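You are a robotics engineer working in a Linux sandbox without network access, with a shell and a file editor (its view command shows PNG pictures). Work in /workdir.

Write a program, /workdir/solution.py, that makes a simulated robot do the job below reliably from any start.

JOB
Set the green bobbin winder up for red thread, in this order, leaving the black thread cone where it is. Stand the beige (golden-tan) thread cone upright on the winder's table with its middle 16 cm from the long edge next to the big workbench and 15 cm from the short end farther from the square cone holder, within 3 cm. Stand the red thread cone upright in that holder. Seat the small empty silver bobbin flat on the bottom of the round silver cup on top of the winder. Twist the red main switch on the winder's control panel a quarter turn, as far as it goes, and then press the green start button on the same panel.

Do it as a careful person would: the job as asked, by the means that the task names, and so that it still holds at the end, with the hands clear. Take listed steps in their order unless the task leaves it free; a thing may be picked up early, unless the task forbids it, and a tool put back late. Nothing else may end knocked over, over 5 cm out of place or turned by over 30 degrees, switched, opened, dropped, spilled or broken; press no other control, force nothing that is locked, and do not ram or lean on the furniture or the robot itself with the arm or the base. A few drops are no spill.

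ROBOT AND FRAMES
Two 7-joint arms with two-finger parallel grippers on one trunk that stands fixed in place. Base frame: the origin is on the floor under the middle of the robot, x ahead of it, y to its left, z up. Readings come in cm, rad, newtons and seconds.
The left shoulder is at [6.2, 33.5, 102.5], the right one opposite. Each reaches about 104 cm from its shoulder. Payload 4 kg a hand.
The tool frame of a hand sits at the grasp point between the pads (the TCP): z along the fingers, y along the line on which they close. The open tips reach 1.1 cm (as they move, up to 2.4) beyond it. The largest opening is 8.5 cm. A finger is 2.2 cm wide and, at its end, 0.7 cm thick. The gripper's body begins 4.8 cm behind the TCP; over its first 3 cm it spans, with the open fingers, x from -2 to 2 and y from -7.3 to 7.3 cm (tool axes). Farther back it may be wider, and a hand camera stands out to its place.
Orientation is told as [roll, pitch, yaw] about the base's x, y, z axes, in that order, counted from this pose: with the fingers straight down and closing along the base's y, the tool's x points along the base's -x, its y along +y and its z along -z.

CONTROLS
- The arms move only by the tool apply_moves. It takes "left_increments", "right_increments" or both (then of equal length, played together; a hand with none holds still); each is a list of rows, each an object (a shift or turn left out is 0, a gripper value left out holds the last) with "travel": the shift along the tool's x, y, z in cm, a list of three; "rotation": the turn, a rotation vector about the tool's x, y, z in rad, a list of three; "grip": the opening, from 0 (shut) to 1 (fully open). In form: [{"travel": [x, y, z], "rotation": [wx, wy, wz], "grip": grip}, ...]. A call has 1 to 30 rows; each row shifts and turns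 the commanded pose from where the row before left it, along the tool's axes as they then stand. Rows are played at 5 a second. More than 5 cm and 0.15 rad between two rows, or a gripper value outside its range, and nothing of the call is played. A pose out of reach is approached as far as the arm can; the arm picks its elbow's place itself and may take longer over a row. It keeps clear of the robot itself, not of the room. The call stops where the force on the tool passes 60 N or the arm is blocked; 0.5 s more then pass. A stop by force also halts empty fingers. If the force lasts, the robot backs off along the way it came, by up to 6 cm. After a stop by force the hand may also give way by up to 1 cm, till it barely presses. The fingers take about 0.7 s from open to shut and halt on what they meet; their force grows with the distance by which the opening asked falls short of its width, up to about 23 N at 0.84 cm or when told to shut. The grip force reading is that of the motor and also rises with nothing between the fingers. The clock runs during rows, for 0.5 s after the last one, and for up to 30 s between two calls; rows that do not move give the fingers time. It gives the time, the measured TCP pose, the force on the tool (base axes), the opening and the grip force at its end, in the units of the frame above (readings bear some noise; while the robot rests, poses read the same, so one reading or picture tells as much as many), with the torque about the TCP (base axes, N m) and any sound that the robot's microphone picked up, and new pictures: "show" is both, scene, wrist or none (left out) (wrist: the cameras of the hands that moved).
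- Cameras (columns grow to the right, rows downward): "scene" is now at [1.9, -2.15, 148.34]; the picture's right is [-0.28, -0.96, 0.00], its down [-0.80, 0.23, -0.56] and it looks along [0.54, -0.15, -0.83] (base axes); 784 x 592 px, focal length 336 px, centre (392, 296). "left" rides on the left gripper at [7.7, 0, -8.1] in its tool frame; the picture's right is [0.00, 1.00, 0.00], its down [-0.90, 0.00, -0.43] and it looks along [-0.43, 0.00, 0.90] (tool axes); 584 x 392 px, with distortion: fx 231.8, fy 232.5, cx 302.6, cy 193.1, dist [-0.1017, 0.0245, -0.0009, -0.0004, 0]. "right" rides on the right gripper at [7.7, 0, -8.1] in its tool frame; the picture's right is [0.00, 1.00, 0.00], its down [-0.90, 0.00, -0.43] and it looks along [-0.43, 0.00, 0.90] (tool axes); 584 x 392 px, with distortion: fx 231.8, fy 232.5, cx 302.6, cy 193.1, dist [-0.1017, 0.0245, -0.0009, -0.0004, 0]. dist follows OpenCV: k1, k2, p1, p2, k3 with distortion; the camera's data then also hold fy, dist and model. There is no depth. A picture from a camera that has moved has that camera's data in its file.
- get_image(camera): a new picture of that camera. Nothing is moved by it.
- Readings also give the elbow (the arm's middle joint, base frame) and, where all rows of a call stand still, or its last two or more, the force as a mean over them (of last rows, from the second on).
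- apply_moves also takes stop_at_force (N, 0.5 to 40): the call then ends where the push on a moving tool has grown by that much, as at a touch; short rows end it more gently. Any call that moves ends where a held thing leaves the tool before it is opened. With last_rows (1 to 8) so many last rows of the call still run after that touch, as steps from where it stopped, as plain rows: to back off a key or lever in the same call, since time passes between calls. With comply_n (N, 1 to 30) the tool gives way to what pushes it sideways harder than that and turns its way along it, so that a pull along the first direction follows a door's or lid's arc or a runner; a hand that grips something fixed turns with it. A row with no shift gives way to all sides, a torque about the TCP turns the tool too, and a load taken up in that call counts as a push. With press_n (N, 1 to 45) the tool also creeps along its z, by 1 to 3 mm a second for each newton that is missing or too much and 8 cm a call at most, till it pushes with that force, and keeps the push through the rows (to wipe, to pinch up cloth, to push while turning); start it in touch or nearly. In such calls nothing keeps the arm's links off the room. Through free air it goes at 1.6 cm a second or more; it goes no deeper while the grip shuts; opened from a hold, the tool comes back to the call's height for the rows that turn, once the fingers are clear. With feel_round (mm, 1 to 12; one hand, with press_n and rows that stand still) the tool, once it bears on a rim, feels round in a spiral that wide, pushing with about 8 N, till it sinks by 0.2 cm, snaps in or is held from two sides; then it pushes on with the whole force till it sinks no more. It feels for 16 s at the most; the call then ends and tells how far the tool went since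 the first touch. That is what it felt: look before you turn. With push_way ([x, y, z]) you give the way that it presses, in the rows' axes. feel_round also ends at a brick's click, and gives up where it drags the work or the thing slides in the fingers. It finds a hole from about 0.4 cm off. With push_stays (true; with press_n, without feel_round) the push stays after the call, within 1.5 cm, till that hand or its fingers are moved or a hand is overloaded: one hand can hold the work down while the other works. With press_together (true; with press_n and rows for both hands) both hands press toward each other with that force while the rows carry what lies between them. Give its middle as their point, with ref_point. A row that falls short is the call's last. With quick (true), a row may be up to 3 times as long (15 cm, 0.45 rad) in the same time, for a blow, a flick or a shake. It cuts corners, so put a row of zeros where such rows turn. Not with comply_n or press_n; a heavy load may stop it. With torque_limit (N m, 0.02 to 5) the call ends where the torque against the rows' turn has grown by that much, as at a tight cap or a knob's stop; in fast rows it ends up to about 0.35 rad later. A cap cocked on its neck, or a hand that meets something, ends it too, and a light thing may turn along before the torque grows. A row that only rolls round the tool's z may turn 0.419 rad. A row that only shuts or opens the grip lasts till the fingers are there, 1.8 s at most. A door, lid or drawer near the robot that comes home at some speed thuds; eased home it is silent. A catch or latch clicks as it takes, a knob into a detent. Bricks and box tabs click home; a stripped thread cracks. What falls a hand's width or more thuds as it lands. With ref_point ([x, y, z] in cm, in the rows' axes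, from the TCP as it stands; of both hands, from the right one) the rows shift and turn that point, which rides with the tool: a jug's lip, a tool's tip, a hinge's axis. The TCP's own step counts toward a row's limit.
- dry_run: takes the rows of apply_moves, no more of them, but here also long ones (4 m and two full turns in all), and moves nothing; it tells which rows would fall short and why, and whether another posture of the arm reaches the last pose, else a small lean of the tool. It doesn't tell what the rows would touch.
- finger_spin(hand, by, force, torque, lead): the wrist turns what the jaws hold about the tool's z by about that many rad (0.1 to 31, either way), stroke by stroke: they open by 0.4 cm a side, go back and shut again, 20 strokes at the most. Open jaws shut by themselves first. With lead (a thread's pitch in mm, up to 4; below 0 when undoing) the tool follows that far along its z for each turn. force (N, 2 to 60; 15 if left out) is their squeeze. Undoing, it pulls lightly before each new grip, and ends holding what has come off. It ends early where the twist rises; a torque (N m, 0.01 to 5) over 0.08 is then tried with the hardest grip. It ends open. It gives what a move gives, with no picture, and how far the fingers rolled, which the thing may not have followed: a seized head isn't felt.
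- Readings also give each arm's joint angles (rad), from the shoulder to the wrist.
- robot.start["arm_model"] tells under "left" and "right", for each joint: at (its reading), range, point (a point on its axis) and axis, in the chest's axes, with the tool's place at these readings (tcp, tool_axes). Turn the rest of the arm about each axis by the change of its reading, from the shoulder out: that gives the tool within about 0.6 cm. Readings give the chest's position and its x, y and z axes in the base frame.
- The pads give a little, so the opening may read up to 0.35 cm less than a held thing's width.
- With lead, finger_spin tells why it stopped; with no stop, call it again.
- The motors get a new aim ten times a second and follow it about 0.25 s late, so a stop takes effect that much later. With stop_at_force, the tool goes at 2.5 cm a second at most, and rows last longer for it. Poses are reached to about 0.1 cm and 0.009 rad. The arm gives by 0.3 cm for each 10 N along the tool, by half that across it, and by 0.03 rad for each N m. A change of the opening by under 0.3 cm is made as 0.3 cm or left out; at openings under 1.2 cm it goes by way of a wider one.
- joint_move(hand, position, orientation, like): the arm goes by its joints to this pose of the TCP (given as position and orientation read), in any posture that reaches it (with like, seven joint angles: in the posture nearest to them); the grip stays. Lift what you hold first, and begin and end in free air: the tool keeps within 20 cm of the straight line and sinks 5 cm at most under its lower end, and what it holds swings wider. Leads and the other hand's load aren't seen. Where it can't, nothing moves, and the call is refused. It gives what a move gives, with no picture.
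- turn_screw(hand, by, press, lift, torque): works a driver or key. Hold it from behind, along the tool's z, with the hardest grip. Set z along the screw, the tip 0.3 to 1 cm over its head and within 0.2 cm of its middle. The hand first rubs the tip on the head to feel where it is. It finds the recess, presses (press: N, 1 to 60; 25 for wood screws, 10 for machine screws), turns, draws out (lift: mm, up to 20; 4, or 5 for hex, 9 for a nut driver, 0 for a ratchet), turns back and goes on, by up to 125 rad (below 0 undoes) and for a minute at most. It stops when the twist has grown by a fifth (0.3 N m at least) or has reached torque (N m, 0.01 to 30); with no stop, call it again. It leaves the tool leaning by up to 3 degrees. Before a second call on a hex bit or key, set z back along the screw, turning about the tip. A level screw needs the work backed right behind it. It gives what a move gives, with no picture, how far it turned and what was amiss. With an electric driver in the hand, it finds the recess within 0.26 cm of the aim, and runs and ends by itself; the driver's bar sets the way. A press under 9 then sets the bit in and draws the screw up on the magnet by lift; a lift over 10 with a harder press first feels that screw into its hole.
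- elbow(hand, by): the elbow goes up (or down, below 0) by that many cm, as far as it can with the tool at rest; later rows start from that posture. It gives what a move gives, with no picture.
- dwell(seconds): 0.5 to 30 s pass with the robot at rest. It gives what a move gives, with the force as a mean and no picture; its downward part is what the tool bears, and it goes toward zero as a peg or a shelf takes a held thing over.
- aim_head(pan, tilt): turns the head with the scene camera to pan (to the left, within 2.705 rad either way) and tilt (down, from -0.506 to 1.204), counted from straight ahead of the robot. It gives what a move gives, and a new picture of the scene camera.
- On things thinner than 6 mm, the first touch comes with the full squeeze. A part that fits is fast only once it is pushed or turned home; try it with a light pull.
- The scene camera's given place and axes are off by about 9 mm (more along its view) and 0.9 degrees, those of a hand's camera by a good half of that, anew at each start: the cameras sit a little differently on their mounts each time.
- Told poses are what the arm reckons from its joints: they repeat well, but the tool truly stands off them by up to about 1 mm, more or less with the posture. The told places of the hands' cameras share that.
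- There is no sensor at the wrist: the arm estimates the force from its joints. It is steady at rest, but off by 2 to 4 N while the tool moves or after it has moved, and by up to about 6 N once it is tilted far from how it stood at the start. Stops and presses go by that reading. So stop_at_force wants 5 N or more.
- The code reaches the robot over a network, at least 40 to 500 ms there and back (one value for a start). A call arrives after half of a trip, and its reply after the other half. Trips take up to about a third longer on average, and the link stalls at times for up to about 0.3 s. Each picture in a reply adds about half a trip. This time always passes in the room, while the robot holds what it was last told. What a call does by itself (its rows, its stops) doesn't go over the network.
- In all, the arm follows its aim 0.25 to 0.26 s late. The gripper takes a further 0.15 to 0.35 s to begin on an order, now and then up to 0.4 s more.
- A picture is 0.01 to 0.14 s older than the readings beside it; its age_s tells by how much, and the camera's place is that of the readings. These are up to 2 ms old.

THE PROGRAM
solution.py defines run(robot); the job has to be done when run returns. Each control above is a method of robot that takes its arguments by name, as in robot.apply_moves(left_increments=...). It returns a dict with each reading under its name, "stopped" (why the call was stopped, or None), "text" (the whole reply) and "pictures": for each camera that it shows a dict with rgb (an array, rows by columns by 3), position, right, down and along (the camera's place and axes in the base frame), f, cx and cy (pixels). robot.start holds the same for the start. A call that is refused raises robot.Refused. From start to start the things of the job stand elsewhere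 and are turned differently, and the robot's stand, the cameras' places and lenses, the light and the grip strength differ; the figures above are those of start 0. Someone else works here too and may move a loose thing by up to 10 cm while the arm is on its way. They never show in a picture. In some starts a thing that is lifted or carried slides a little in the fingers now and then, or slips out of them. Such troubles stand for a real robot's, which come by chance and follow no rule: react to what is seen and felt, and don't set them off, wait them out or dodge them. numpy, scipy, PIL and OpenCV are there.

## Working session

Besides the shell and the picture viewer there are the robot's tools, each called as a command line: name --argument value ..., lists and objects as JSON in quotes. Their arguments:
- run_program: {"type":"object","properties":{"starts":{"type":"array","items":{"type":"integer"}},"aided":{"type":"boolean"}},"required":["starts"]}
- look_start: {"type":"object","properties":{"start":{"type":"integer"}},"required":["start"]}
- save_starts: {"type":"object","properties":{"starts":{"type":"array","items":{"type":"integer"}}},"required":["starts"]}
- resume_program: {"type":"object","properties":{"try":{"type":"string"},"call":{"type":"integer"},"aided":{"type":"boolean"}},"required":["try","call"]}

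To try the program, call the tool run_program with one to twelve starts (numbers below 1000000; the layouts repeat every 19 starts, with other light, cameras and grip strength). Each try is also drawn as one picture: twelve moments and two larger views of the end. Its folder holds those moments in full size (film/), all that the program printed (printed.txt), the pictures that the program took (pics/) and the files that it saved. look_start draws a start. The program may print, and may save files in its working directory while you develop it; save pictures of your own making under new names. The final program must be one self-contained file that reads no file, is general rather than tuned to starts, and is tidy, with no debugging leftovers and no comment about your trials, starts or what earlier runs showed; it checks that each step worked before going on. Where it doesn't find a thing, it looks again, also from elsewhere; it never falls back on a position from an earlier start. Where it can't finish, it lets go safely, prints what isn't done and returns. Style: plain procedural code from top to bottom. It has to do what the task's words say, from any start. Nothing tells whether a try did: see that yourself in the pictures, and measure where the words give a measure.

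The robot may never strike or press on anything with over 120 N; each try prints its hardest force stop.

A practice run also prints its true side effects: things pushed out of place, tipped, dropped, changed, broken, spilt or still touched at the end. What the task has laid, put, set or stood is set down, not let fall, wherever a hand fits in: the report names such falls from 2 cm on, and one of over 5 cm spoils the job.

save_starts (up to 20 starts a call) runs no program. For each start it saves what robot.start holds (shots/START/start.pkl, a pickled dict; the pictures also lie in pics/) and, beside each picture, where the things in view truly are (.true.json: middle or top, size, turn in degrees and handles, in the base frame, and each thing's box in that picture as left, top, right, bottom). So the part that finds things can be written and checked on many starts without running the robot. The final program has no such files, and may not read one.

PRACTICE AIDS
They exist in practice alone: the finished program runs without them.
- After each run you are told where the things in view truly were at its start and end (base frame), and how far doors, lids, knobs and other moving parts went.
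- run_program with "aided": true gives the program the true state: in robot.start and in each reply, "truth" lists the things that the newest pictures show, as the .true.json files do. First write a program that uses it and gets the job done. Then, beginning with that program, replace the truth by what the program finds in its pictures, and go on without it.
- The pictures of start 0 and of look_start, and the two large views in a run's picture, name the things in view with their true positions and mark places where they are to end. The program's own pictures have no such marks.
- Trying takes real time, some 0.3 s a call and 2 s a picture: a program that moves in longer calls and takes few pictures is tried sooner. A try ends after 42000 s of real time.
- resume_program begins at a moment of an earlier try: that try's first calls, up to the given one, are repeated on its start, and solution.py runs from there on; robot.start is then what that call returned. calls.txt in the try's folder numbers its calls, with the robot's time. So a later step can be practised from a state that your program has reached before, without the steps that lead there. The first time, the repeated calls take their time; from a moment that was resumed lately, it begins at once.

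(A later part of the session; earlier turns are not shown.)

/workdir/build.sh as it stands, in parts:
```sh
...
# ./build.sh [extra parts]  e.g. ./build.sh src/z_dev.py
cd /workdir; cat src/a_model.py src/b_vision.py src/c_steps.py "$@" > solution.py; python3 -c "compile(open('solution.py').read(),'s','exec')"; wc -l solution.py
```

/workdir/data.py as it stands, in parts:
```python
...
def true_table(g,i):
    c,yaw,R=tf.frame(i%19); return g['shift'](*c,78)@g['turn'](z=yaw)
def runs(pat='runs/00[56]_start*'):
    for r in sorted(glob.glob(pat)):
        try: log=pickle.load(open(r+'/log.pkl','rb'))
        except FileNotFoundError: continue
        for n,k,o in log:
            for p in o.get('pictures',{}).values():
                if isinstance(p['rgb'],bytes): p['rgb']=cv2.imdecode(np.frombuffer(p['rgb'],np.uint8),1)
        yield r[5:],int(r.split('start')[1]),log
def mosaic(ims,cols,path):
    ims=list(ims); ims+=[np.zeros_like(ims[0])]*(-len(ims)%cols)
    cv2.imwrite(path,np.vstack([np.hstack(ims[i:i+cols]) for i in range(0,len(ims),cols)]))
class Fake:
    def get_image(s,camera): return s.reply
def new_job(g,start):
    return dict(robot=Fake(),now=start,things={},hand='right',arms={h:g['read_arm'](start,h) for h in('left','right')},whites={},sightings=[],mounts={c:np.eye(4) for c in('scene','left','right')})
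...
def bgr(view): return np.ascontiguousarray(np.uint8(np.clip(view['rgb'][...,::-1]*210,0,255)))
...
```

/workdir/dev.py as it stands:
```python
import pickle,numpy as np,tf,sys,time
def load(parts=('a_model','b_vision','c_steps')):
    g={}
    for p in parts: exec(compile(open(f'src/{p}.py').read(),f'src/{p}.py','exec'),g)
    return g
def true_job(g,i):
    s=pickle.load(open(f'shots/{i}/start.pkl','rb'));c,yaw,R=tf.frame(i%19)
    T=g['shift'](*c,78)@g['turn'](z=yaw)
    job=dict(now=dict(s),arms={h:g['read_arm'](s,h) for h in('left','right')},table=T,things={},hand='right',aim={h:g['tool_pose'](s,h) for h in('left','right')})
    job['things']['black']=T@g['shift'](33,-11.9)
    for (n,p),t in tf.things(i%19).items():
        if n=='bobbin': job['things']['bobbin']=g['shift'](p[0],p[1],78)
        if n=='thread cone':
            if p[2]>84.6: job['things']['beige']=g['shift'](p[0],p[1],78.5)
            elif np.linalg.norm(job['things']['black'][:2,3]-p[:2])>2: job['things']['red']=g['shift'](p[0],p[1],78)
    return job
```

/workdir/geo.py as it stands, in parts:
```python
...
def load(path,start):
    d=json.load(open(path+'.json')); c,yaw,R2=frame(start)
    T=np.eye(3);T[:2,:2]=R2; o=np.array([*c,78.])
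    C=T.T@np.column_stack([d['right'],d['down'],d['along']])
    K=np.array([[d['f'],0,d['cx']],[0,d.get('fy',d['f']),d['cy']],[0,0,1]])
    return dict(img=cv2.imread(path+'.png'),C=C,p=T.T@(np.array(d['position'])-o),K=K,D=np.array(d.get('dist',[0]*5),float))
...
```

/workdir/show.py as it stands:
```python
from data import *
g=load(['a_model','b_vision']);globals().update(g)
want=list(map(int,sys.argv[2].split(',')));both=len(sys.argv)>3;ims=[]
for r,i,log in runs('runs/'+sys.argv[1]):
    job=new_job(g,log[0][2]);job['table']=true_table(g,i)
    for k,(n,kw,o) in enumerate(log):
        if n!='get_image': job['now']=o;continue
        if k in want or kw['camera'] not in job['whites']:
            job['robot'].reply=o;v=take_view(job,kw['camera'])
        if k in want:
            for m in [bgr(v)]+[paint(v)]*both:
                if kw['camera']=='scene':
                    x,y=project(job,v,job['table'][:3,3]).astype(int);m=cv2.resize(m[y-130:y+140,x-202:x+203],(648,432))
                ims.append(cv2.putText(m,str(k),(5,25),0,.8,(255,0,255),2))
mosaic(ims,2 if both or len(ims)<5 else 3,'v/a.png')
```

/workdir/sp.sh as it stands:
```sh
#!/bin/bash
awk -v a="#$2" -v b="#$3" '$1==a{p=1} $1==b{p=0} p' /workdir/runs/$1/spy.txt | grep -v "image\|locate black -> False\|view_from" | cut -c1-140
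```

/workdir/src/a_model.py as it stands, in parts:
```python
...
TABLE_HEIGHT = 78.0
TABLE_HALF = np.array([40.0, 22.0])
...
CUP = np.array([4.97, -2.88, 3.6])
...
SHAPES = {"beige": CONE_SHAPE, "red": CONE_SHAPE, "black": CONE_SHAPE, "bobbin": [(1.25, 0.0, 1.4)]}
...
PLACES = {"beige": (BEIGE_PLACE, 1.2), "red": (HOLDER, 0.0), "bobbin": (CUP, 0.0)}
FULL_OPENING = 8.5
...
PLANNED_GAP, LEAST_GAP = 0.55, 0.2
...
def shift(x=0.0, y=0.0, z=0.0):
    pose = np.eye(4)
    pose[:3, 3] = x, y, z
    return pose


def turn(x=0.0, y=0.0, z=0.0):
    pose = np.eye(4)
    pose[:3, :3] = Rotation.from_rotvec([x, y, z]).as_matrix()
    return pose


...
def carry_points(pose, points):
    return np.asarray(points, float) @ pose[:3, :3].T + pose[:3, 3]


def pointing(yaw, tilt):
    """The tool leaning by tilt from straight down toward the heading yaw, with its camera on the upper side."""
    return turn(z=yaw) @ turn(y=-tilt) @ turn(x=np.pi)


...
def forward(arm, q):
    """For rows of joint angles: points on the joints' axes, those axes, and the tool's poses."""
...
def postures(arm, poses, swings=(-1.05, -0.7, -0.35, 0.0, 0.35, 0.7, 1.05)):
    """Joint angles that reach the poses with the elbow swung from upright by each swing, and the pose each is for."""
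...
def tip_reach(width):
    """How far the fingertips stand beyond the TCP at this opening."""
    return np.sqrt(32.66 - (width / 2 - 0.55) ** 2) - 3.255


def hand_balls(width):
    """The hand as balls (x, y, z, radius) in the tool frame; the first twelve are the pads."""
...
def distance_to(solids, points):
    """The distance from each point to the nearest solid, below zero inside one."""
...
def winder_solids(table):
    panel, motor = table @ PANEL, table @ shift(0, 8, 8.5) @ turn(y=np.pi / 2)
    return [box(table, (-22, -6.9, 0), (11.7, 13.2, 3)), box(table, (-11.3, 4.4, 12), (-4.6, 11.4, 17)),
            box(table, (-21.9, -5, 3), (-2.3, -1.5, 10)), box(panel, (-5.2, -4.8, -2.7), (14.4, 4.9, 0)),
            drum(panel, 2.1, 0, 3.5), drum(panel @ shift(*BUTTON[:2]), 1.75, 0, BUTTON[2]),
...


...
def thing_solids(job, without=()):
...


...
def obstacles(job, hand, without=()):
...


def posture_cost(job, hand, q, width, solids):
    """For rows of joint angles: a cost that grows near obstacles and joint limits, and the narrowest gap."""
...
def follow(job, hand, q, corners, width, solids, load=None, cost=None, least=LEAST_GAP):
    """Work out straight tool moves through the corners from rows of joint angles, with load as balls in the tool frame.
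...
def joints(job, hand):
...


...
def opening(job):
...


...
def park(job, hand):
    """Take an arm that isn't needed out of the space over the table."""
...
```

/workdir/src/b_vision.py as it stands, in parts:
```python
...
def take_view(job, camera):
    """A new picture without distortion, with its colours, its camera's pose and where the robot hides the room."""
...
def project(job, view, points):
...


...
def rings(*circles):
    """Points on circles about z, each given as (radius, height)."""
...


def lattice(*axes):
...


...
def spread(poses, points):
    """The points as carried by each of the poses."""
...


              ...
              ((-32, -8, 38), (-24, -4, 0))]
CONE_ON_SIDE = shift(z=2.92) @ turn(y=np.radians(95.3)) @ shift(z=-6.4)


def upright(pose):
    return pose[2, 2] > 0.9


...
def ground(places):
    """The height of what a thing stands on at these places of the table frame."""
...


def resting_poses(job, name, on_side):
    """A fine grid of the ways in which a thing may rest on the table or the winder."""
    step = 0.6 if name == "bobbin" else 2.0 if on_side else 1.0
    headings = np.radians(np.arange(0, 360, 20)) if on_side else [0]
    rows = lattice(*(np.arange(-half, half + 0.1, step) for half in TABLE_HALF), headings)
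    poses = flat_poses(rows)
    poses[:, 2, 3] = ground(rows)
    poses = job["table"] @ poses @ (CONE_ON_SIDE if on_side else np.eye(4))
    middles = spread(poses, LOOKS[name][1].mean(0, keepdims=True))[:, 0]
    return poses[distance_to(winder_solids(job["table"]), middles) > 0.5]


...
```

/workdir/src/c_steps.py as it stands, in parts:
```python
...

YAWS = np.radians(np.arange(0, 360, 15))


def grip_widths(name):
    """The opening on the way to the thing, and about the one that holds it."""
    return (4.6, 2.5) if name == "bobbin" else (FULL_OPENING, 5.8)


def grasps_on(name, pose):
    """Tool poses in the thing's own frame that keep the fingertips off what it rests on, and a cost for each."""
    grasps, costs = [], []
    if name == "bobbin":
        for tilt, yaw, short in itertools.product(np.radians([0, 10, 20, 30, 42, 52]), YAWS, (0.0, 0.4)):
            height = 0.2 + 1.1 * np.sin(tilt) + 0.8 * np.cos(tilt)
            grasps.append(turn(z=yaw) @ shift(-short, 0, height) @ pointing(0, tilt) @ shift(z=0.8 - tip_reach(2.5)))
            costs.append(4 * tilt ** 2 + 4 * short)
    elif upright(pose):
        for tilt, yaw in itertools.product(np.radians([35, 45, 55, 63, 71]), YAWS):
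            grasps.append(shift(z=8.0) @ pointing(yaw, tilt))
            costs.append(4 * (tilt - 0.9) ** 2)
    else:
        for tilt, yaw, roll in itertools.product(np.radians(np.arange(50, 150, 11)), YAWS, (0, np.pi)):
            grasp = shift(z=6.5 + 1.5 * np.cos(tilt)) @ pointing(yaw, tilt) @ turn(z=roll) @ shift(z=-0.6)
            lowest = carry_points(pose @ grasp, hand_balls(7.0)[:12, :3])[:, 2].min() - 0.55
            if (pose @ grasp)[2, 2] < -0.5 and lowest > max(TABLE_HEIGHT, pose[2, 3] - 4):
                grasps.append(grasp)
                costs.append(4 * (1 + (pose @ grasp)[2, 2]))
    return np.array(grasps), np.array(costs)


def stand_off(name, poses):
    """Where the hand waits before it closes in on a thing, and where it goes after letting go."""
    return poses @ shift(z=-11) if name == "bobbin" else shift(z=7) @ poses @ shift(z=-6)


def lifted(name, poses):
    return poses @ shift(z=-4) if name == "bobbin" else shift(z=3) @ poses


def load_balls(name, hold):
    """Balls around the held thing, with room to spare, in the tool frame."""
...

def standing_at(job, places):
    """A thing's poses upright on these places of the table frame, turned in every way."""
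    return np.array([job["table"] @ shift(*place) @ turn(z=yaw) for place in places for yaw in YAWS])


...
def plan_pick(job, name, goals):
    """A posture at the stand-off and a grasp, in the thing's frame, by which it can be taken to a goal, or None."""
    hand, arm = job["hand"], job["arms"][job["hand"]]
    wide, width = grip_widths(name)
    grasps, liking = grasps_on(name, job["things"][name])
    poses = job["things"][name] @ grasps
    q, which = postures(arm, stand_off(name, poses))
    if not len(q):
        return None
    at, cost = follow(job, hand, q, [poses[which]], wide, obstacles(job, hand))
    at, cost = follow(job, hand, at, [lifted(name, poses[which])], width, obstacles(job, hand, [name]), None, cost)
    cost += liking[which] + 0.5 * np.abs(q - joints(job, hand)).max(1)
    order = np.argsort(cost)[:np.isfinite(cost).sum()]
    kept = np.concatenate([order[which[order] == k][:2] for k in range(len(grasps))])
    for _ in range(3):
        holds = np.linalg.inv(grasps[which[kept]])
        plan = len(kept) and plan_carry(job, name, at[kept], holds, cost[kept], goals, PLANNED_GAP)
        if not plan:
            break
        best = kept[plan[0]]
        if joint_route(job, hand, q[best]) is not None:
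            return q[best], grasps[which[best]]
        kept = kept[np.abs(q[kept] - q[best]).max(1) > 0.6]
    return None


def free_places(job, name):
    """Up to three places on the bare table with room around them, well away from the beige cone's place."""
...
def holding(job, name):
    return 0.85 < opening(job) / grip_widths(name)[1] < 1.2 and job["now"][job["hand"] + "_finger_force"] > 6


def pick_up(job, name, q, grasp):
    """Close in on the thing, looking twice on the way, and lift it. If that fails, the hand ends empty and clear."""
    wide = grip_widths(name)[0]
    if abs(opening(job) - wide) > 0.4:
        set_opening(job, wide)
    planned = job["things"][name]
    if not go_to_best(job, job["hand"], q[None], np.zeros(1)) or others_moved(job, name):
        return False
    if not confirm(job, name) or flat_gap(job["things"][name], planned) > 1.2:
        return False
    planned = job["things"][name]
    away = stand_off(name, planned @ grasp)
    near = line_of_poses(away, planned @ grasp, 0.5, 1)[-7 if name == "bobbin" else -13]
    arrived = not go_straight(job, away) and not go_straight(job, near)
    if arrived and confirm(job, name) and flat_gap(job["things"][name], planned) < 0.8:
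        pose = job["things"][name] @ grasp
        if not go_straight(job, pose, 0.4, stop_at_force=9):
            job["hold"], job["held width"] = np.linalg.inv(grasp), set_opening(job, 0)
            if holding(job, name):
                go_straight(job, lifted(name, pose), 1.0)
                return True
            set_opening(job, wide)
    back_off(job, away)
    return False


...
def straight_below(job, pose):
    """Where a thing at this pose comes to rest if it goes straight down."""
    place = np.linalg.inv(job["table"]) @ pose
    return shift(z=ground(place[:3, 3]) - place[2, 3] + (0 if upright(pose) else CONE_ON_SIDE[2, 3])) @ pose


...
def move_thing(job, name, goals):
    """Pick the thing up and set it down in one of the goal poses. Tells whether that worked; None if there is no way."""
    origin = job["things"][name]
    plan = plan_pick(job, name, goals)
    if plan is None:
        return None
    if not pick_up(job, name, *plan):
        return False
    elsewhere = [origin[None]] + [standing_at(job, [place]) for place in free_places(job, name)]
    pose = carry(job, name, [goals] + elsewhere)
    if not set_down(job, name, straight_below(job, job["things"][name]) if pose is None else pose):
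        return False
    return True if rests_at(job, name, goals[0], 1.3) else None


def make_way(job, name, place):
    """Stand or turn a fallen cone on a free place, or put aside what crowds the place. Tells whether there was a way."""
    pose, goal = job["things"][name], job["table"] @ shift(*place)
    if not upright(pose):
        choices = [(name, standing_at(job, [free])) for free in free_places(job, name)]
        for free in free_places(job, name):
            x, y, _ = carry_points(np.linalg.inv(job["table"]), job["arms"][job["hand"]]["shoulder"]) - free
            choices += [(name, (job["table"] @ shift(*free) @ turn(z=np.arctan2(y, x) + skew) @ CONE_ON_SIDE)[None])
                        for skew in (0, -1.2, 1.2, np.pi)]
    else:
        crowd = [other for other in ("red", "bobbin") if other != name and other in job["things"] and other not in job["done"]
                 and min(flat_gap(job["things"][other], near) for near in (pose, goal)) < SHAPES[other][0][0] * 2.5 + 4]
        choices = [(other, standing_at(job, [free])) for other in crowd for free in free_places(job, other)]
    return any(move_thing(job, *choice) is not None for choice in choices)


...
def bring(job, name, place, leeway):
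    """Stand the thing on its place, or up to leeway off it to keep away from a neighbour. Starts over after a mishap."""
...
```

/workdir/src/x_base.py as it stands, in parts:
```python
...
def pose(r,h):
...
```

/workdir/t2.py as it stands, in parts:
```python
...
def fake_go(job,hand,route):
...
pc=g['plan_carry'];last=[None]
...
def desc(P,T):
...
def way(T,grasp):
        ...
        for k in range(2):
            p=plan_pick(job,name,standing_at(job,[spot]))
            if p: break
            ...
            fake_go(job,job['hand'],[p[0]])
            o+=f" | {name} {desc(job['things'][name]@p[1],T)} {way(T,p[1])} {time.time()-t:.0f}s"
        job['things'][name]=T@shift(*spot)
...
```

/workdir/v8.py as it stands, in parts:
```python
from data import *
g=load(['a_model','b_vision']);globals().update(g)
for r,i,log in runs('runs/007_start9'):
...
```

```bash
cd /workdir; ./sp.sh 009_start22 95 112; python3 tr.py 009_start22 96 150 bobbin; python3 show.py 009_start22 104,108,116,149
```

```text
   confirm bobbin -> True fit 0.64 seen 1.0 at [ -4.7 -12.5   0.7] up1 err 0.08
#96 apply r8 t190.0 [63.57, -18.63, 80.82] F[2.5, -1.2, 0.7] w4.59 g0.0  
#97 apply r2 t191.8 [63.57, -18.62, 80.85] F[2.5, -1.3, 0.7] w2.52 g33.1  
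#98 apply r4 t193.3 [63.59, -21.39, 83.81] F[1.1, 1.5, -1.1] w2.52 g32.2  
#99 apply r2 t194.8 [63.57, -21.35, 86.29] F[2.2, 0.6, -2.6] w2.52 g32.2  
#102 apply r5 t199.4 [71.28, -17.26, 86.31] F[2.9, 0.6, -1.2] w2.52 g33.0  
#105 apply r5 t203.6 [72.31, -13.15, 86.27] F[1.9, 0.4, -1.0] w0.0 g25.7 stopped in row 3 (right hand): the held thing left the tool; the co
   carry bobbin -> None
#106 apply r2 t205.4 [72.3, -13.15, 86.26] F[1.8, 0.5, -1.1] w4.62 g0.0  
#107 apply r6 t207.4 [72.21, -20.59, 94.48] F[2.9, -0.4, -2.4] w4.62 g0.1  
   confirm bobbin -> False fit 0.45 seen 1.0
   move_thing bobbin -> False
#110 apply r2 t211.3 [72.19, -20.48, 97.98] F[2.2, 0.4, 0.0] w4.62 g0.2  
#111 joint r t215.9 [47.76, -27.87, 99.45] F[3.9, -0.2, 0.2] w4.62 g0.1  
100 tcp [ -4.6 -16.4   8.3] thing [ -4.6 -15.4   6.2] tilt 0 in tool [-0.7  0.   2.2]
103 tcp [  3.1 -12.2   8.3] thing [  3.1 -11.1   6.2] tilt 0 in tool [-0.6  0.   2.3]
108 tcp [  4.  -15.5  16.5] thing [ 2.9 -8.3  1.2] tilt 90 in tool [-4.9 -1.1 16.1]
109 tcp [  4.  -15.5  16.5] thing [ 2.9 -8.3  1.2] tilt 90 in tool [-4.9 -1.1 16.1]
112 tcp [-20.3 -23.1  21.4] thing [ 2.9 -8.3  1.2] tilt 90 in tool [-6.3 13.9 30.6]
115 tcp [ -2.4 -24.7  21.3] thing [ 2.9 -8.3  1.2] tilt 90 in tool [-10.1   8.1  23.1]
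118 tcp [ -2.9 -10.6  32.9] thing [ 2.9 -8.3  1.2] tilt 90 in tool [-14.6   0.5  28.8]
124 tcp [ 4.8  5.6 26.8] thing [ 2.9 -8.3  1.2] tilt 90 in tool [-16.8  13.6  19.7]
130 tcp [ -8.5 -20.5  18.9] thing [ 2.9 -8.3  1.2] tilt 90 in tool [ 1.  -4.5 23.9]
136 tcp [-14.9  20.2  31. ] thing [ 2.9 -8.3  1.2] tilt 90 in tool [ 3.  19.4 40.4]
142 tcp [-34.   -9.2  27. ] thing [ 2.9 -8.3  1.2] tilt 90 in tool [14.6 15.8 39.6]
147 tcp [ 2.5 -3.5 17.2] thing [ 2.9 -8.3  1.2] tilt 90 in tool [ 0.   3.9 16.2]
149 tcp [ 2.5 -3.5 17.2] thing [ 2.9 -8.3  1.2] tilt 90 in tool [ 0.   3.9 16.2]
150 tcp [ 2.5 -3.5 17.2] thing [ 2.9 -8.3  1.2] tilt 90 in tool [ 0.   3.9 16.2]
```

View /workdir/v/a.png

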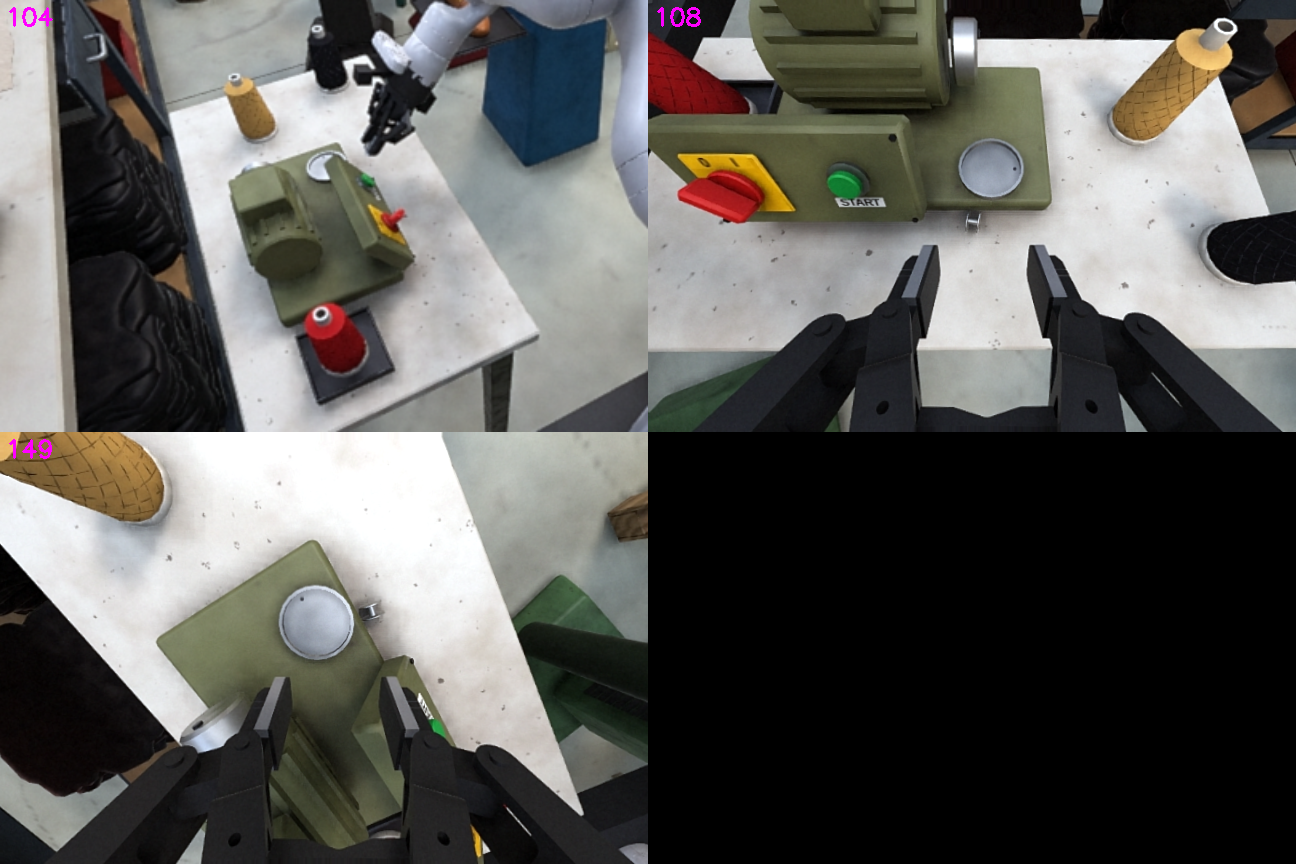

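```bash
cd /workdir && cat > zb.py <<'EOF'
# zoom on the true bobbin in hand pictures: zb.py RUN a b
from data import *
g=load(['a_model','b_vision']);globals().update(g)
a,b=map(int,sys.argv[2:4]);ims=[]
for r,i,log in runs('runs/'+sys.argv[1]):
    job=new_job(g,log[0][2]);job['table']=true_table(g,i);last=None
    for k,(n,kw,o) in enumerate(log):
        if n!='get_image': job['now']=o;last=None;continue
        if kw['camera']=='scene' or last: continue
        if a<=k<=b or kw['camera'] not in job['whites']:
            job['robot'].reply=o;v=take_view(job,kw['camera'])
        t=[t for t in o['truth'] if t['name']=='bobbin']
        if a<=k<=b and t:
            last=1;p=project(job,v,np.array(t[0]['centre']));im=cv2.resize(cv2.getRectSubPix(bgr(v),(56,56),tuple(map(float,p))),(280,280),interpolation=cv2.INTER_CUBIC)
            ims.append(cv2.putText(im,f"{k} d{np.linalg.norm(v['told'][:3,3]-t[0]['centre']):.0f}",(5,20),0,.6,(255,0,255),2));tt=t[0]
mosaic(ims[:15],5,'v/a.png');print(tt)
EOF
python3 zb.py 009_start22 90 170
```

```text
{'name': 'bobbin', 'centre': [71.2, -13.4, 79.2], 'size': [2.6, 2.5, 1.4], 'yaw': -101.0, 'tilt': 90, 'foot_top_z': [78.0, 80.5]}
```

View /workdir/v/a.png

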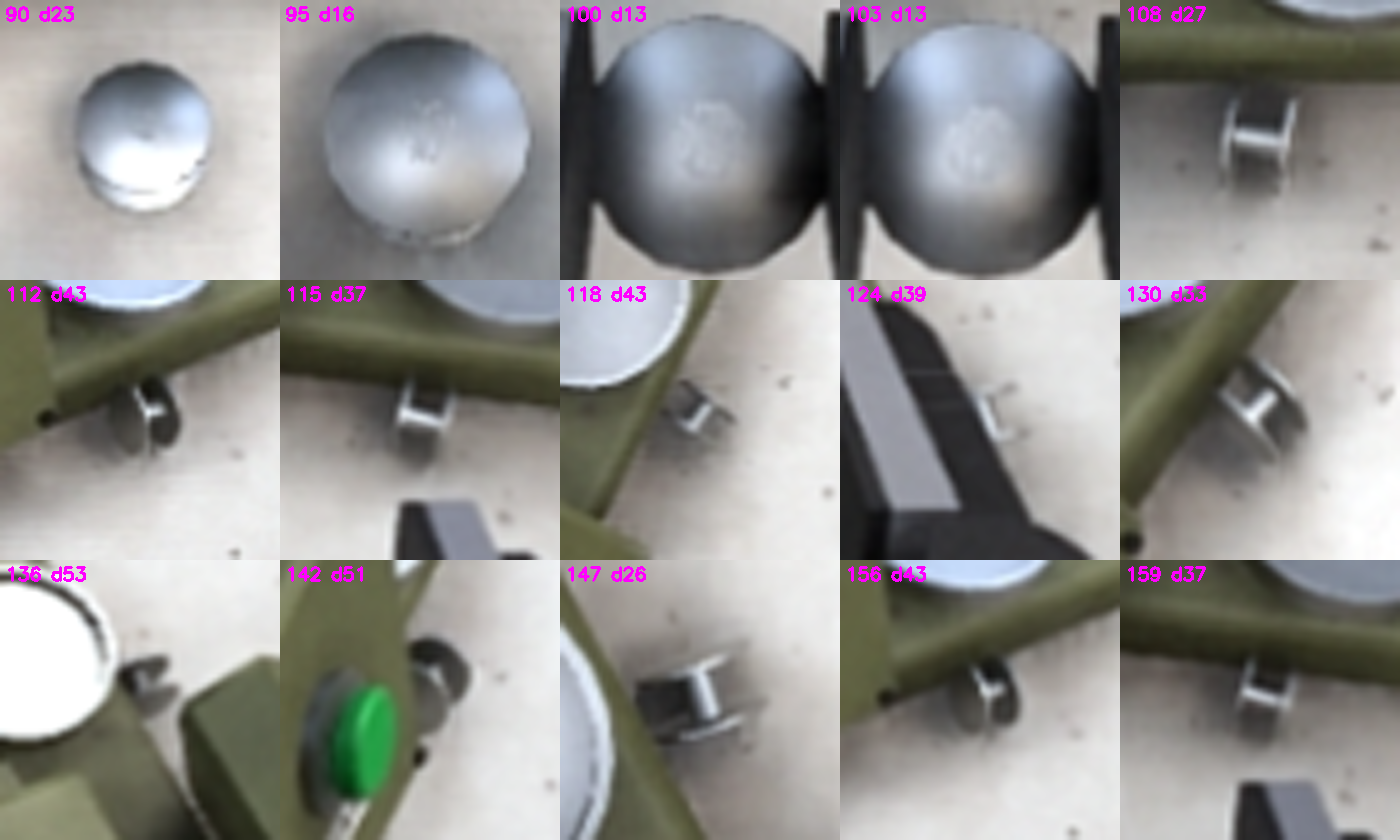

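```bash
cd /workdir && python3 - <<'EOF'
c=open('src/c_steps.py').read()
i=c.index('def grip_widths(');j=c.index('def stand_off(')
c=c[:i]+'''def grip_widths(name):
    """The opening on the way to the thing, and about the one that holds it."""
    return (4.6, 2.5) if name == "bobbin" else (FULL_OPENING, 5.8)


def bobbin_grasps(on_side):
    """Grasps across the bobbin's rim with a cost for each; a bobbin on its side may also be taken by its faces."""
    rolls = (0, np.pi) if on_side else (0,)
    for tilt, yaw, short, roll in itertools.product(np.radians([0, 10, 20, 30, 42, 52, 65]), YAWS, (0.0, 0.4), rolls):
        middle = turn(z=yaw) @ shift(-short, 0, 0.2 + 1.1 * np.sin(tilt) + 0.8 * np.cos(tilt))
        yield middle @ pointing(0, tilt) @ turn(z=roll) @ shift(z=0.8 - tip_reach(2.5)), 4 * tilt ** 2 + 4 * short
    for yaw, depth, roll in itertools.product(YAWS, (0.6, 0.0), (-np.pi / 2, np.pi / 2)) if on_side else []:
        yield shift(z=0.7) @ pointing(yaw, np.pi / 2) @ turn(z=roll) @ shift(z=depth - tip_reach(1.4)), 2 - 3 * depth


def cone_grasps(on_side):
    """Grasps across the cone's thread with a cost for each."""
    if on_side:
        for tilt, yaw, roll in itertools.product(np.radians(np.arange(50, 150, 11)), YAWS, (0, np.pi)):
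            yield shift(z=6.5 + 1.5 * np.cos(tilt)) @ pointing(yaw, tilt) @ turn(z=roll) @ shift(z=-0.6), 0.0
    else:
        for tilt, yaw in itertools.product(np.radians([35, 45, 55, 63, 71]), YAWS):
            yield shift(z=8.0) @ pointing(yaw, tilt), 4 * (tilt - 0.9) ** 2


def grasps_on(name, pose):
    """Tool poses in the thing's own frame that keep the fingertips off what it rests on, and a cost for each."""
    grasps, costs = map(np.array, zip(*(bobbin_grasps if name == "bobbin" else cone_grasps)(not upright(pose))))
    if upright(pose):
        return grasps, costs
    lowest = spread(pose @ grasps, lattice((-1.1, 1.1), (-1, 1), (2.4,)) * [1, grip_widths(name)[0] / 2, 1])[..., 2].min(1)
    steepness = -(pose @ grasps)[:, 2, 2]
    good = (steepness > 0.4) & (lowest > max(TABLE_HEIGHT, pose[2, 3] - ON_SIDE[name][2, 3]) + 0.15)
    return grasps[good], (costs + 4 * (1 - steepness))[good]


'''+c[j:]
c=c.replace('''def lifted(name, poses):
    return poses @ shift(z=-4) if name == "bobbin" else shift(z=3) @ poses
''','''def lifted(job, name, poses):
    """Where the hand goes first with the thing: straight up, or backward with a bobbin that lies close to the panel."""
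    room = distance_to(winder_solids(job["table"]), job["things"][name][:3, 3] + [0, 0, 7])
    return poses @ shift(z=-4) if name == "bobbin" and room < 4.2 else shift(z=3) @ poses
''')
c=c.replace('lifted(name, poses[which])','lifted(job, name, poses[which])').replace('lifted(name, pose), 1.0','lifted(job, name, pose), 1.0')
c=c.replace('''def standing_at(job, places):
    """A thing's poses upright on these places of the table frame, turned in every way."""
    return np.array([job["table"] @ shift(*place) @ turn(z=yaw) for place in places for yaw in YAWS])
''','''def poses_at(job, place, attitude=np.eye(4)):
    """A thing's poses on this place of the table frame, turned in every way about its own axis."""
    return np.array([job["table"] @ shift(*place) @ attitude @ turn(z=yaw) for yaw in YAWS])
''')
import re
c=re.sub(r'standing_at\(job, \[(\w+)\]\)',r'poses_at(job, \1)',c)
c=c.replace('''    return 0.85 < opening(job) / grip_widths(name)[1] < 1.2 and job["now"][job["hand"] + "_finger_force"] > 6
''','''    least, most = (1.0, 3.0) if name == "bobbin" else (4.8, 7.0)
    return least < opening(job) < most and job["now"][job["hand"] + "_finger_force"] > 6
''')
c=c.replace('(0 if upright(pose) else CONE_ON_SIDE[2, 3])','(0 if upright(pose) else ON_SIDE[name][2, 3])')
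c=c.replace('''            choices += [(name, (job["table"] @ shift(*free) @ turn(z=np.arctan2(y, x) + skew) @ CONE_ON_SIDE)[None])
''','''            choices += [(name, poses_at(job, free, turn(z=np.arctan2(y, x) + skew) @ ON_SIDE[name]))
''')
c=c.replace('''    origin = job["things"][name]
    plan = plan_pick(job, name, goals)
    if plan is None:
        return None
''','''    plan = plan_pick(job, name, goals)
    if plan is None and name == "bobbin" and not upright(job["things"][name]):
        job["things"][name] = job["things"][name] @ OTHER_FACE
        plan = plan_pick(job, name, goals)
    if plan is None:
        return None
    origin = job["things"][name]
''')
c=c.replace('''YAWS = np.radians(np.arange(0, 360, 15))
''','''YAWS = np.radians(np.arange(0, 360, 15))
OTHER_FACE = shift(z=1.4) @ turn(x=np.pi)
''')
c=c.replace("Stand or turn a fallen cone on","Stand or turn a fallen thing on")
open('src/c_steps.py','w').write(c)
b=open('src/b_vision.py').read()
b=b.replace('''CONE_ON_SIDE = shift(z=2.92) @ turn(y=np.radians(95.3)) @ shift(z=-6.4)
''','''ON_SIDE = {name: shift(z=2.92) @ turn(y=np.radians(95.3)) @ shift(z=-6.4) for name in SHAPES}
ON_SIDE["bobbin"] = shift(z=1.25) @ turn(y=np.pi / 2) @ shift(z=-0.7)
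''').replace('(CONE_ON_SIDE if on_side','(ON_SIDE[name] if on_side')
open('src/b_vision.py','w').write(b)
t=open('t2.py').read().replace('standing_at(job,[spot])','poses_at(job,spot)');open('t2.py','w').write(t)
EOF
cat > t3.py <<'EOF'
# Monte-Carlo of the planning logic with a fake world: t3.py kind seed n
from t2 import *
kind,seed,n=sys.argv[1],int(sys.argv[2]),int(sys.argv[3]);rng=np.random.default_rng(seed);trace=[]
def fake_pick(job,name,q,grasp):
    h=job['hand'];arm=job['arms'][h];P=job['things'][name]@grasp
    at=follow(job,h,q[None],[P,lifted(job,name,P)],3,[])[0][0];fake_go(job,h,[at]);job['aim'][h]=forward(arm,at[None])[2][0];job['hold']=np.linalg.inv(grasp);trace.append(f"{h[0]}:{name[:3]}({desc(P,job['table'])})");return True
def fake_carry(job,name,choices):
    h=job['hand']
    for k,goals in enumerate(choices):
        p=pc(job,name,joints(job,h)[None],job['hold'][None],np.zeros(1),goals,LEAST_GAP)
        if p:
            if k: trace.append('PUTBACK')
            fake_go(job,h,[follow(job,h,joints(job,h)[None],p[1]+[stand_off(name,p[1][-1])],3,[])[0][0]]);return p[1][-1]@job['hold']
def fake_set(job,name,pose): job['things'][name]=pose;return True
g.update(pick_up=fake_pick,carry=fake_carry,set_down=fake_set,rise=lambda j:0,survey=lambda j:0)
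def put(job,name,centre,spreadxy,side):
    T=job['table']
    while True:
        p=np.r_[np.array(centre)+rng.uniform(-1,1,2)*spreadxy,0];r=SHAPES[name][0][0];ring=p+rings((r*.8,0))
        if (np.abs(p[:2])>TABLE_HALF-r*.7).any() or np.ptp(ground(ring))>0: continue
        p[2]=ground(p);hd=rng.uniform(-np.pi,np.pi);P=T@shift(*p)@(turn(z=hd)@ON_SIDE[name] if side else np.eye(4))
        pts=carry_points(P,rings(*[(a,z) for a,z0,z1 in SHAPES[name] for z in (z0,z1)]))
        if distance_to(winder_solids(T)+thing_solids(job,[name]),pts+[0,0,.3]).min()>0: job['things'][name]=P;return f"{name} ({p[0]:.0f},{p[1]:.0f})"+(f" hd{np.degrees(hd):.0f}" if side else '')
bad=0
for it in range(n):
    i=int(rng.integers(19));job=true_job(g,i);job.update(done=[],sightings=[]);T=job['table'];park(job,'left');trace.clear()
    name,how=kind.split('-')
    for k,(pl,_) in PLACES.items():
        if k==name or how=='early': break
        job['things'][k]=T@shift(*pl);job['done'].append(k)
    here=(np.linalg.inv(T)@job['things'][name])[:2,3]
    if how in('moved','early'): d=put(job,name,here,8,False)
    elif name=='bobbin': d=put(job,name,(5,-8),np.array([18,13]),how=='side')
    else:
        W=np.array([(-30,6),(-30,-11),(-21,-17),(-12,-17),(6,-13),(20,-10) if name=='red' else (25,6)]);s=rng.uniform(0,5);d=put(job,name,[np.interp(s,range(6),w) for w in W.T],5,how=='side')
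    t=time.time();goal='beige' if how=='early' else name;ok=bring(job,goal,*PLACES[goal]);bad+=not ok
    if not ok or len(trace)>1 or trace[0][0]=='l': print(i,d,'OK' if ok else 'FAIL',' '.join(trace[:5]),len(trace),f'{time.time()-t:.0f}s',flush=True)
print(kind,'failed',bad,'of',n)
EOF
export OMP_NUM_THREADS=1; (timeout 550 python3 t3.py bobbin-side 0 25 > o1 2>&1 & timeout 550 python3 t3.py bobbin-flat 0 40 > o2 2>&1; wait; cat o1 o2)
```

```text
12 bobbin (16,3) hd38 OK r:bob(yaw38/t38) r:bob(yaw15/t10) 2 3s
18 bobbin (7,3) hd114 FAIL  0 21s
13 bobbin (-13,1) hd-168 FAIL  0 23s
14 bobbin (-7,1) hd15 FAIL  0 23s
13 bobbin (-2,-10) hd-170 OK r:bob(yaw100/t30) r:bob(yaw161/t38) r:bob(yaw-109/t0) 3 9s
13 bobbin (6,-13) hd-5 OK r:bob(yaw-5/t25) r:bob(yaw-165/t0) 2 6s
/workdir/t2.py:11: RuntimeWarning: invalid value encountered in arccos
  z=T[:3,:3].T@P[:3,2];return f"yaw{np.degrees(np.arctan2(z[1],z[0])):.0f}/t{np.degrees(np.arccos(-z[2])):.0f}"
13 bobbin (21,-12) hd26 OK r:bob(yaw26/t48) r:bob(yaw-124/tnan) 2 4s
16 bobbin (-1,-6) hd-58 FAIL  0 22s
14 bobbin (19,-15) hd44 OK r:bob(yaw44/t60) r:bob(yaw120/t10) 2 5s
7 bobbin (-10,1) hd103 FAIL  0 17s
4 bobbin (-8,-9) hd107 OK r:bob(yaw107/t60) r:bob(yaw-151/t0) 2 4s
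13 bobbin (-11,-10) hd-109 OK r:bob(yaw71/t60) r:bob(yaw-121/t0) 2 4s
9 bobbin (20,-10) hd164 OK r:bob(yaw-16/t38) r:bob(yaw-30/t10) 2 3s
11 bobbin (5,-10) hd43 FAIL r:bob(yaw-47/t0) r:bob(yaw98/t30) r:bob(yaw98/t30) r:bob(yaw98/t30) r:bob(yaw98/t30) 14 67s
6 bobbin (21,-9) hd93 FAIL r:bob(yaw3/t30) r:bob(yaw92/t30) r:bob(yaw92/t30) r:bob(yaw92/t30) r:bob(yaw92/t30) 14 65s
14 bobbin (21,-18) hd82 OK r:bob(yaw-8/t30) r:bob(yaw151/t38) r:bob(yaw120/t10) 3 9s
13 bobbin (20,4) hd-175 OK r:bob(yaw5/t38) r:bob(yaw-109/t0) 2 4s
bobbin-side failed 7 of 25
12 bobbin (16,3) FAIL  0 6s
13 bobbin (-13,1) FAIL  0 2s
14 bobbin (-7,1) FAIL  0 2s
16 bobbin (1,2) FAIL  0 2s
13 bobbin (-10,1) FAIL  0 2s
11 bobbin (-4,2) FAIL  0 2s
12 bobbin (-8,-9) FAIL  0 5s
4 bobbin (-5,-0) FAIL  0 3s
9 bobbin (3,3) FAIL  0 1s
8 bobbin (16,-5) FAIL  0 4s
1 bobbin (-8,1) FAIL  0 2s
12 bobbin (23,-13) FAIL  0 7s
bobbin-flat failed 12 of 40
```

```bash
cd /workdir && cat > t4.py <<'EOF'
# why no plan: t4.py layout name u v [heading] 
from t2 import *
i=int(sys.argv[1]);name=sys.argv[2];p=np.r_[float(sys.argv[3]),float(sys.argv[4]),0];p[2]=ground(p)
job=true_job(g,i);job.update(done=[],sightings=[]);T=job['table'];park(job,'left')
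for k,(pl,_) in PLACES.items():
    if k==name: break
    job['things'][k]=T@shift(*pl)
job['things'][name]=T@shift(*p)@(turn(z=np.radians(float(sys.argv[5])))@ON_SIDE[name] if len(sys.argv)>5 else np.eye(4))
f=g['follow']
def f2(job,hand,q,*a):
    o=f(job,hand,q,*a);print(f'{len(q)}>{np.isfinite(o[1]).sum()}',end=' ');return o
g['follow']=f2
print('shoulder',carry_points(np.linalg.inv(T),job['arms']['right']['shoulder']).round(),job['arms']['right']['lengths'],'free',free_places(job,name))
for pl in [PLACES[name][0]]+free_places(job,name)*(len(sys.argv)>5):
    r=plan_pick(job,name,poses_at(job,pl));print('=>',r and desc(job['things'][name]@r[1],T))
EOF
export OMP_NUM_THREADS=1; python3 t4.py 8 bobbin 16 -5;python3 t4.py 12 bobbin 23 -13; python3 t4.py 9 bobbin 3 3; python3 t4.py 12 bobbin -8 -9;python3 t4.py 12 bobbin 16 3
```

```text
shoulder [-68.  -9.  24.] [42.07431572 31.42779176 30.95007389] free [array([-31., -13.,   0.]), array([ 19., -13.,   0.]), array([  3., -13.,   0.])]
883>233 883>212 4>0 4>0 4>0 4>0 4>0 4>0 4>0 4>0 4>0 4>0 4>0 4>0 4>0 4>0 4>0 4>0 => None
shoulder [-67. -26.  24.] [42.07040745 31.43728927 30.9500222 ] free [array([-31., -13.,   0.]), array([ 19., -13.,   0.]), array([  3., -13.,   0.])]
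581>342 581>341 56>56 56>34 56>32 56>0 56>56 56>20 56>18 56>0 56>50 56>6 56>6 56>0 56>40 56>0 56>0 56>0 => None
shoulder [-66. -20.  24.] [42.07327085 31.44377523 30.95003426] free [array([-31., -13.,   0.]), array([ 19., -13.,   0.]), array([  3., -13.,   0.])]
1479>0 1479>0 => None
shoulder [-67. -26.  24.] [42.07040745 31.43728927 30.9500222 ] free [array([-31., -13.,   0.]), array([ 19., -13.,   0.]), array([  3., -13.,   0.])]
2720>169 2720>169 36>36 36>23 36>15 36>0 36>36 36>12 36>3 36>0 36>36 36>1 36>1 36>0 36>36 36>0 36>0 36>0 => None
shoulder [-67. -26.  24.] [42.07040745 31.43728927 30.9500222 ] free [array([-31., -13.,   0.]), array([ 19., -13.,   0.]), array([  3., -13.,   0.])]
683>78 683>70 8>7 8>2 8>2 8>0 8>6 8>0 8>0 8>0 8>2 8>0 8>0 8>0 8>2 8>0 8>0 8>0 => None
```

```bash
cd /workdir && export OMP_NUM_THREADS=1; python3 t2.py 8 12 | sed 's/ ([^)]*)//g'; python3 t4.py 8 bobbin -10 -14; cat > t5.py <<'EOF'
from t2 import *
i=int(sys.argv[1]);job=true_job(g,i);T=job['table'];park(job,'left')
for k in('beige','red'): job['things'][k]=T@shift(*PLACES[k][0])
G,c=grasps_on('bobbin',np.eye(4));P=T@shift(*CUP)@G
B=hand_balls(4.6);d=distance_to(obstacles(job,'right',['bobbin']),spread(P,B[:,:3]))-B[:,3]
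np.set_printoptions(linewidth=200,precision=1,suppress=True)
print(d.min(1).reshape(7,24,2)[...,0]);print(d.argmin(1).reshape(7,24,2)[...,0])
q,w=postures(job['arms']['right'],P,(-.6,0,.6));gap=posture_cost(job,'right',q,4.6,obstacles(job,'right',['bobbin']))[1];b=np.full(len(P),-9.);np.maximum.at(b,w,gap);print(b.reshape(7,24,2)[...,0])
EOF
python3 t5.py 8
```

```text
8 | beige yaw-79/t55 h7 1s | red yaw-49/t45 h7 1s | bobbin yaw-79/t10 h6 1s
12 | beige yaw100/t63 h7 1s | red yaw10/t55 h7 1s | bobbin yaw25/t10 h6 1s
shoulder [-68.  -9.  24.] [42.07431572 31.42779176 30.95007389] free [array([-31., -13.,   0.]), array([ 19., -13.,   0.]), array([  3., -13.,   0.])]
2754>737 2754>691 80>80 80>35 80>35 80>25 => yaw-75/t10
[[ 1.   0.7  0.1  0.6  1.   0.7  0.4 -0.5 -0.5  0.1  0.6  1.   0.3 -0.1  0.1  0.6  1.   0.7  0.4  0.6  1.   1.   1.   1. ]
 [ 0.8  0.   0.4  1.1  0.7  0.3  0.4  0.9  1.1  1.1  1.1  1.1  1.1  1.1  0.5 -0.   0.7  1.1  0.5  0.3  0.5  1.1  1.1  1.1]
 [-0.2 -0.1  0.7  0.7 -0.1 -0.   0.4  1.1  1.1  1.1  1.1  1.1  1.1  1.1  1.1 -0.  -0.3  0.7  1.  -0.  -0.1  0.3  1.   0.9]
 [-1.1 -1.3 -0.7 -0.3 -0.6 -0.3  0.5  1.2  1.2  1.2  1.2  1.2  1.2  1.2  1.2  0.6 -0.9 -0.4  0.3 -0.6 -0.8 -0.5 -0.4 -0.5]
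 [-3.  -3.3 -1.8 -1.6 -1.2 -0.6  0.8  1.2  1.2  1.2  1.2  1.2  1.2  1.2  1.2  0.2 -0.4 -1.6 -1.5 -2.2 -2.9 -2.7 -2.6 -2. ]
 [-4.2 -4.1 -2.4 -1.9 -1.6 -0.8  0.9  1.1  1.1  1.1  1.1  1.1  1.1  1.1  1.1 -0.2 -0.5 -1.6 -2.1 -3.7 -4.3 -5.2 -4.9 -2.5]
 [-4.8 -4.8 -2.9 -2.4 -2.  -1.   1.   1.   1.   1.   1.  -0.2  1.  -1.9 -2.5  0.1 -1.3 -1.9 -3.1 -4.1 -4.5 -5.8 -5.8 -3.1]]
[[ 0 14 14 14  0 14 14 25 25 25 25  0 25 25 18 18  0 18 18 18  0  0  0  0]
 [14 14 14  0 14 14 14 14  0  0  0  0  0  0 18 18 18  0 18 18 18  0  0  0]
 [14 14 20 14 14 14 14  0  0  0  0  0  0  0  0 18 18 18 18 18 18 18 19 20]
 [20 20 20 14 14 14 14  0  0  0  0  0  0  0  0 18 18 18 20 20 20 18 19 20]
 [20 20 20 15 14 14 14  0  0  0  0  0  0  0  0 18 18 18 19 21 20 22 22 20]
 [20 20 20 14 14 14 14  0  0  0  0  0  0  0  0 18 18 18 20 21 21 22 22 20]
 [21 20 20 14 14 14 14  0  0  0  0 24  0 23 23 18 18 19 21 21 22 22 22 19]]
[[-9.  -9.  -9.  -9.  -9.  -9.  -9.  -9.  -9.  -9.  -9.  -9.  -9.  -9.  -9.  -9.  -9.  -9.  -9.  -9.  -9.  -9.  -9.  -9. ]
 [ 0.8  0.   0.4  1.1  0.7  0.3 -9.  -9.  -9.  -9.  -9.  -9.  -9.  -9.  -9.  -9.  -9.  -9.  -9.   0.3  0.5  1.1  1.1  1.1]
 [-0.2 -0.1  0.7  0.7 -0.1 -0.  -9.  -9.  -9.  -9.  -9.  -9.  -9.  -9.  -9.  -9.  -9.  -9.  -9.  -0.  -0.1  0.3  1.   0.9]
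 [-1.1 -1.3 -0.7 -0.3 -0.6 -0.3 -9.  -9.  -9.  -9.  -9.  -9.  -9.  -9.  -9.  -9.  -9.  -9.  -9.  -0.6 -0.8 -0.5 -0.4 -0.5]
 [-3.  -3.3 -1.8 -1.6 -1.2 -0.6 -9.  -9.  -9.  -9.  -9.  -9.  -9.  -9.  -9.  -9.  -9.  -9.  -9.  -2.2 -2.9 -2.7 -2.6 -2. ]
 [-4.2 -4.1 -2.4 -1.9 -1.6 -0.8 -9.  -9.  -9.  -9.  -9.  -9.  -9.  -9.  -9.  -9.  -9.  -9.  -9.  -3.7 -4.3 -5.2 -4.9 -2.5]
 [-4.8 -4.8 -2.9 -2.4 -2.  -1.  -9.  -9.  -9.  -9.  -9.  -9.  -9.  -9.  -9.  -9.  -9.  -9.  -9.  -9.  -4.5 -5.8 -5.8 -3.1]]
```

```bash
cd /workdir && cat > mv.py <<'EOF'
# list true displacements of things far from the hand (aided logs)
from data import *
g=load(['a_model']);globals().update(g)
for r in sorted(glob.glob('runs/'+sys.argv[1])):
    try: log=pickle.load(open(r+'/log.pkl','rb'))
    except FileNotFoundError: continue
    Ti=np.linalg.inv(true_table(g,int(r.split('start')[1])));seen=[np.array([33,-11.9,6.4])];out=[];tcps=[]
    for k,(n,kw,o) in enumerate(log):
        if n!='get_image':
            now=o
            if o['right_finger_force']>5: tcps.append(carry_points(Ti,o['right_position']))
        for t in o.get('truth',[]):
            if t['name'] in('bobbin','thread cone'):
                c=carry_points(Ti,t['centre'])
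                if min(np.linalg.norm(c-s) for s in seen)>0.6:
                    seen.append(c)
                    if k and min([np.linalg.norm((c-p)[:2]) for p in tcps[-2:]]+[99])>3: out.append(f"#{k} {t['name'][:3]} {c.round(1)} tilt{t.get('tilt')}")
    print(r[5:],out)
EOF
python3 mv.py '00[5689]*'
```

```text
005_start0 []
006_start1 []
006_start12 []
006_start17 []
006_start18 ['#45 thr [25.  -6.7  2.9] tilt95']
006_start3 []
006_start6 []
006_start7 ['#37 thr [25.6 -9.4  6.7] tilt5']
006_start9 []
008_start0 ['#32 thr [-31.4 -11.5   2.8] tilt95', '#131 bob [ -1.7 -12.3   0.9] tilt174']
008_start18 ['#68 thr [17.9 -9.6  6.4] tilt0']
008_start9 ['#32 thr [-29.9  -7.5   6.4] tilt0']
009_start20 []
009_start21 []
009_start22 []
009_start23 ['#60 thr [ 19.7 -14.2   6.4] tilt0', '#80 thr [ -1.1 -14.5   6.4] tilt0']
009_start24 ['#78 thr [-29.6   5.5   6.9] tilt0']
009_start25 []
009_start26 []
009_start27 []
009_start28 []
009_start29 []
```

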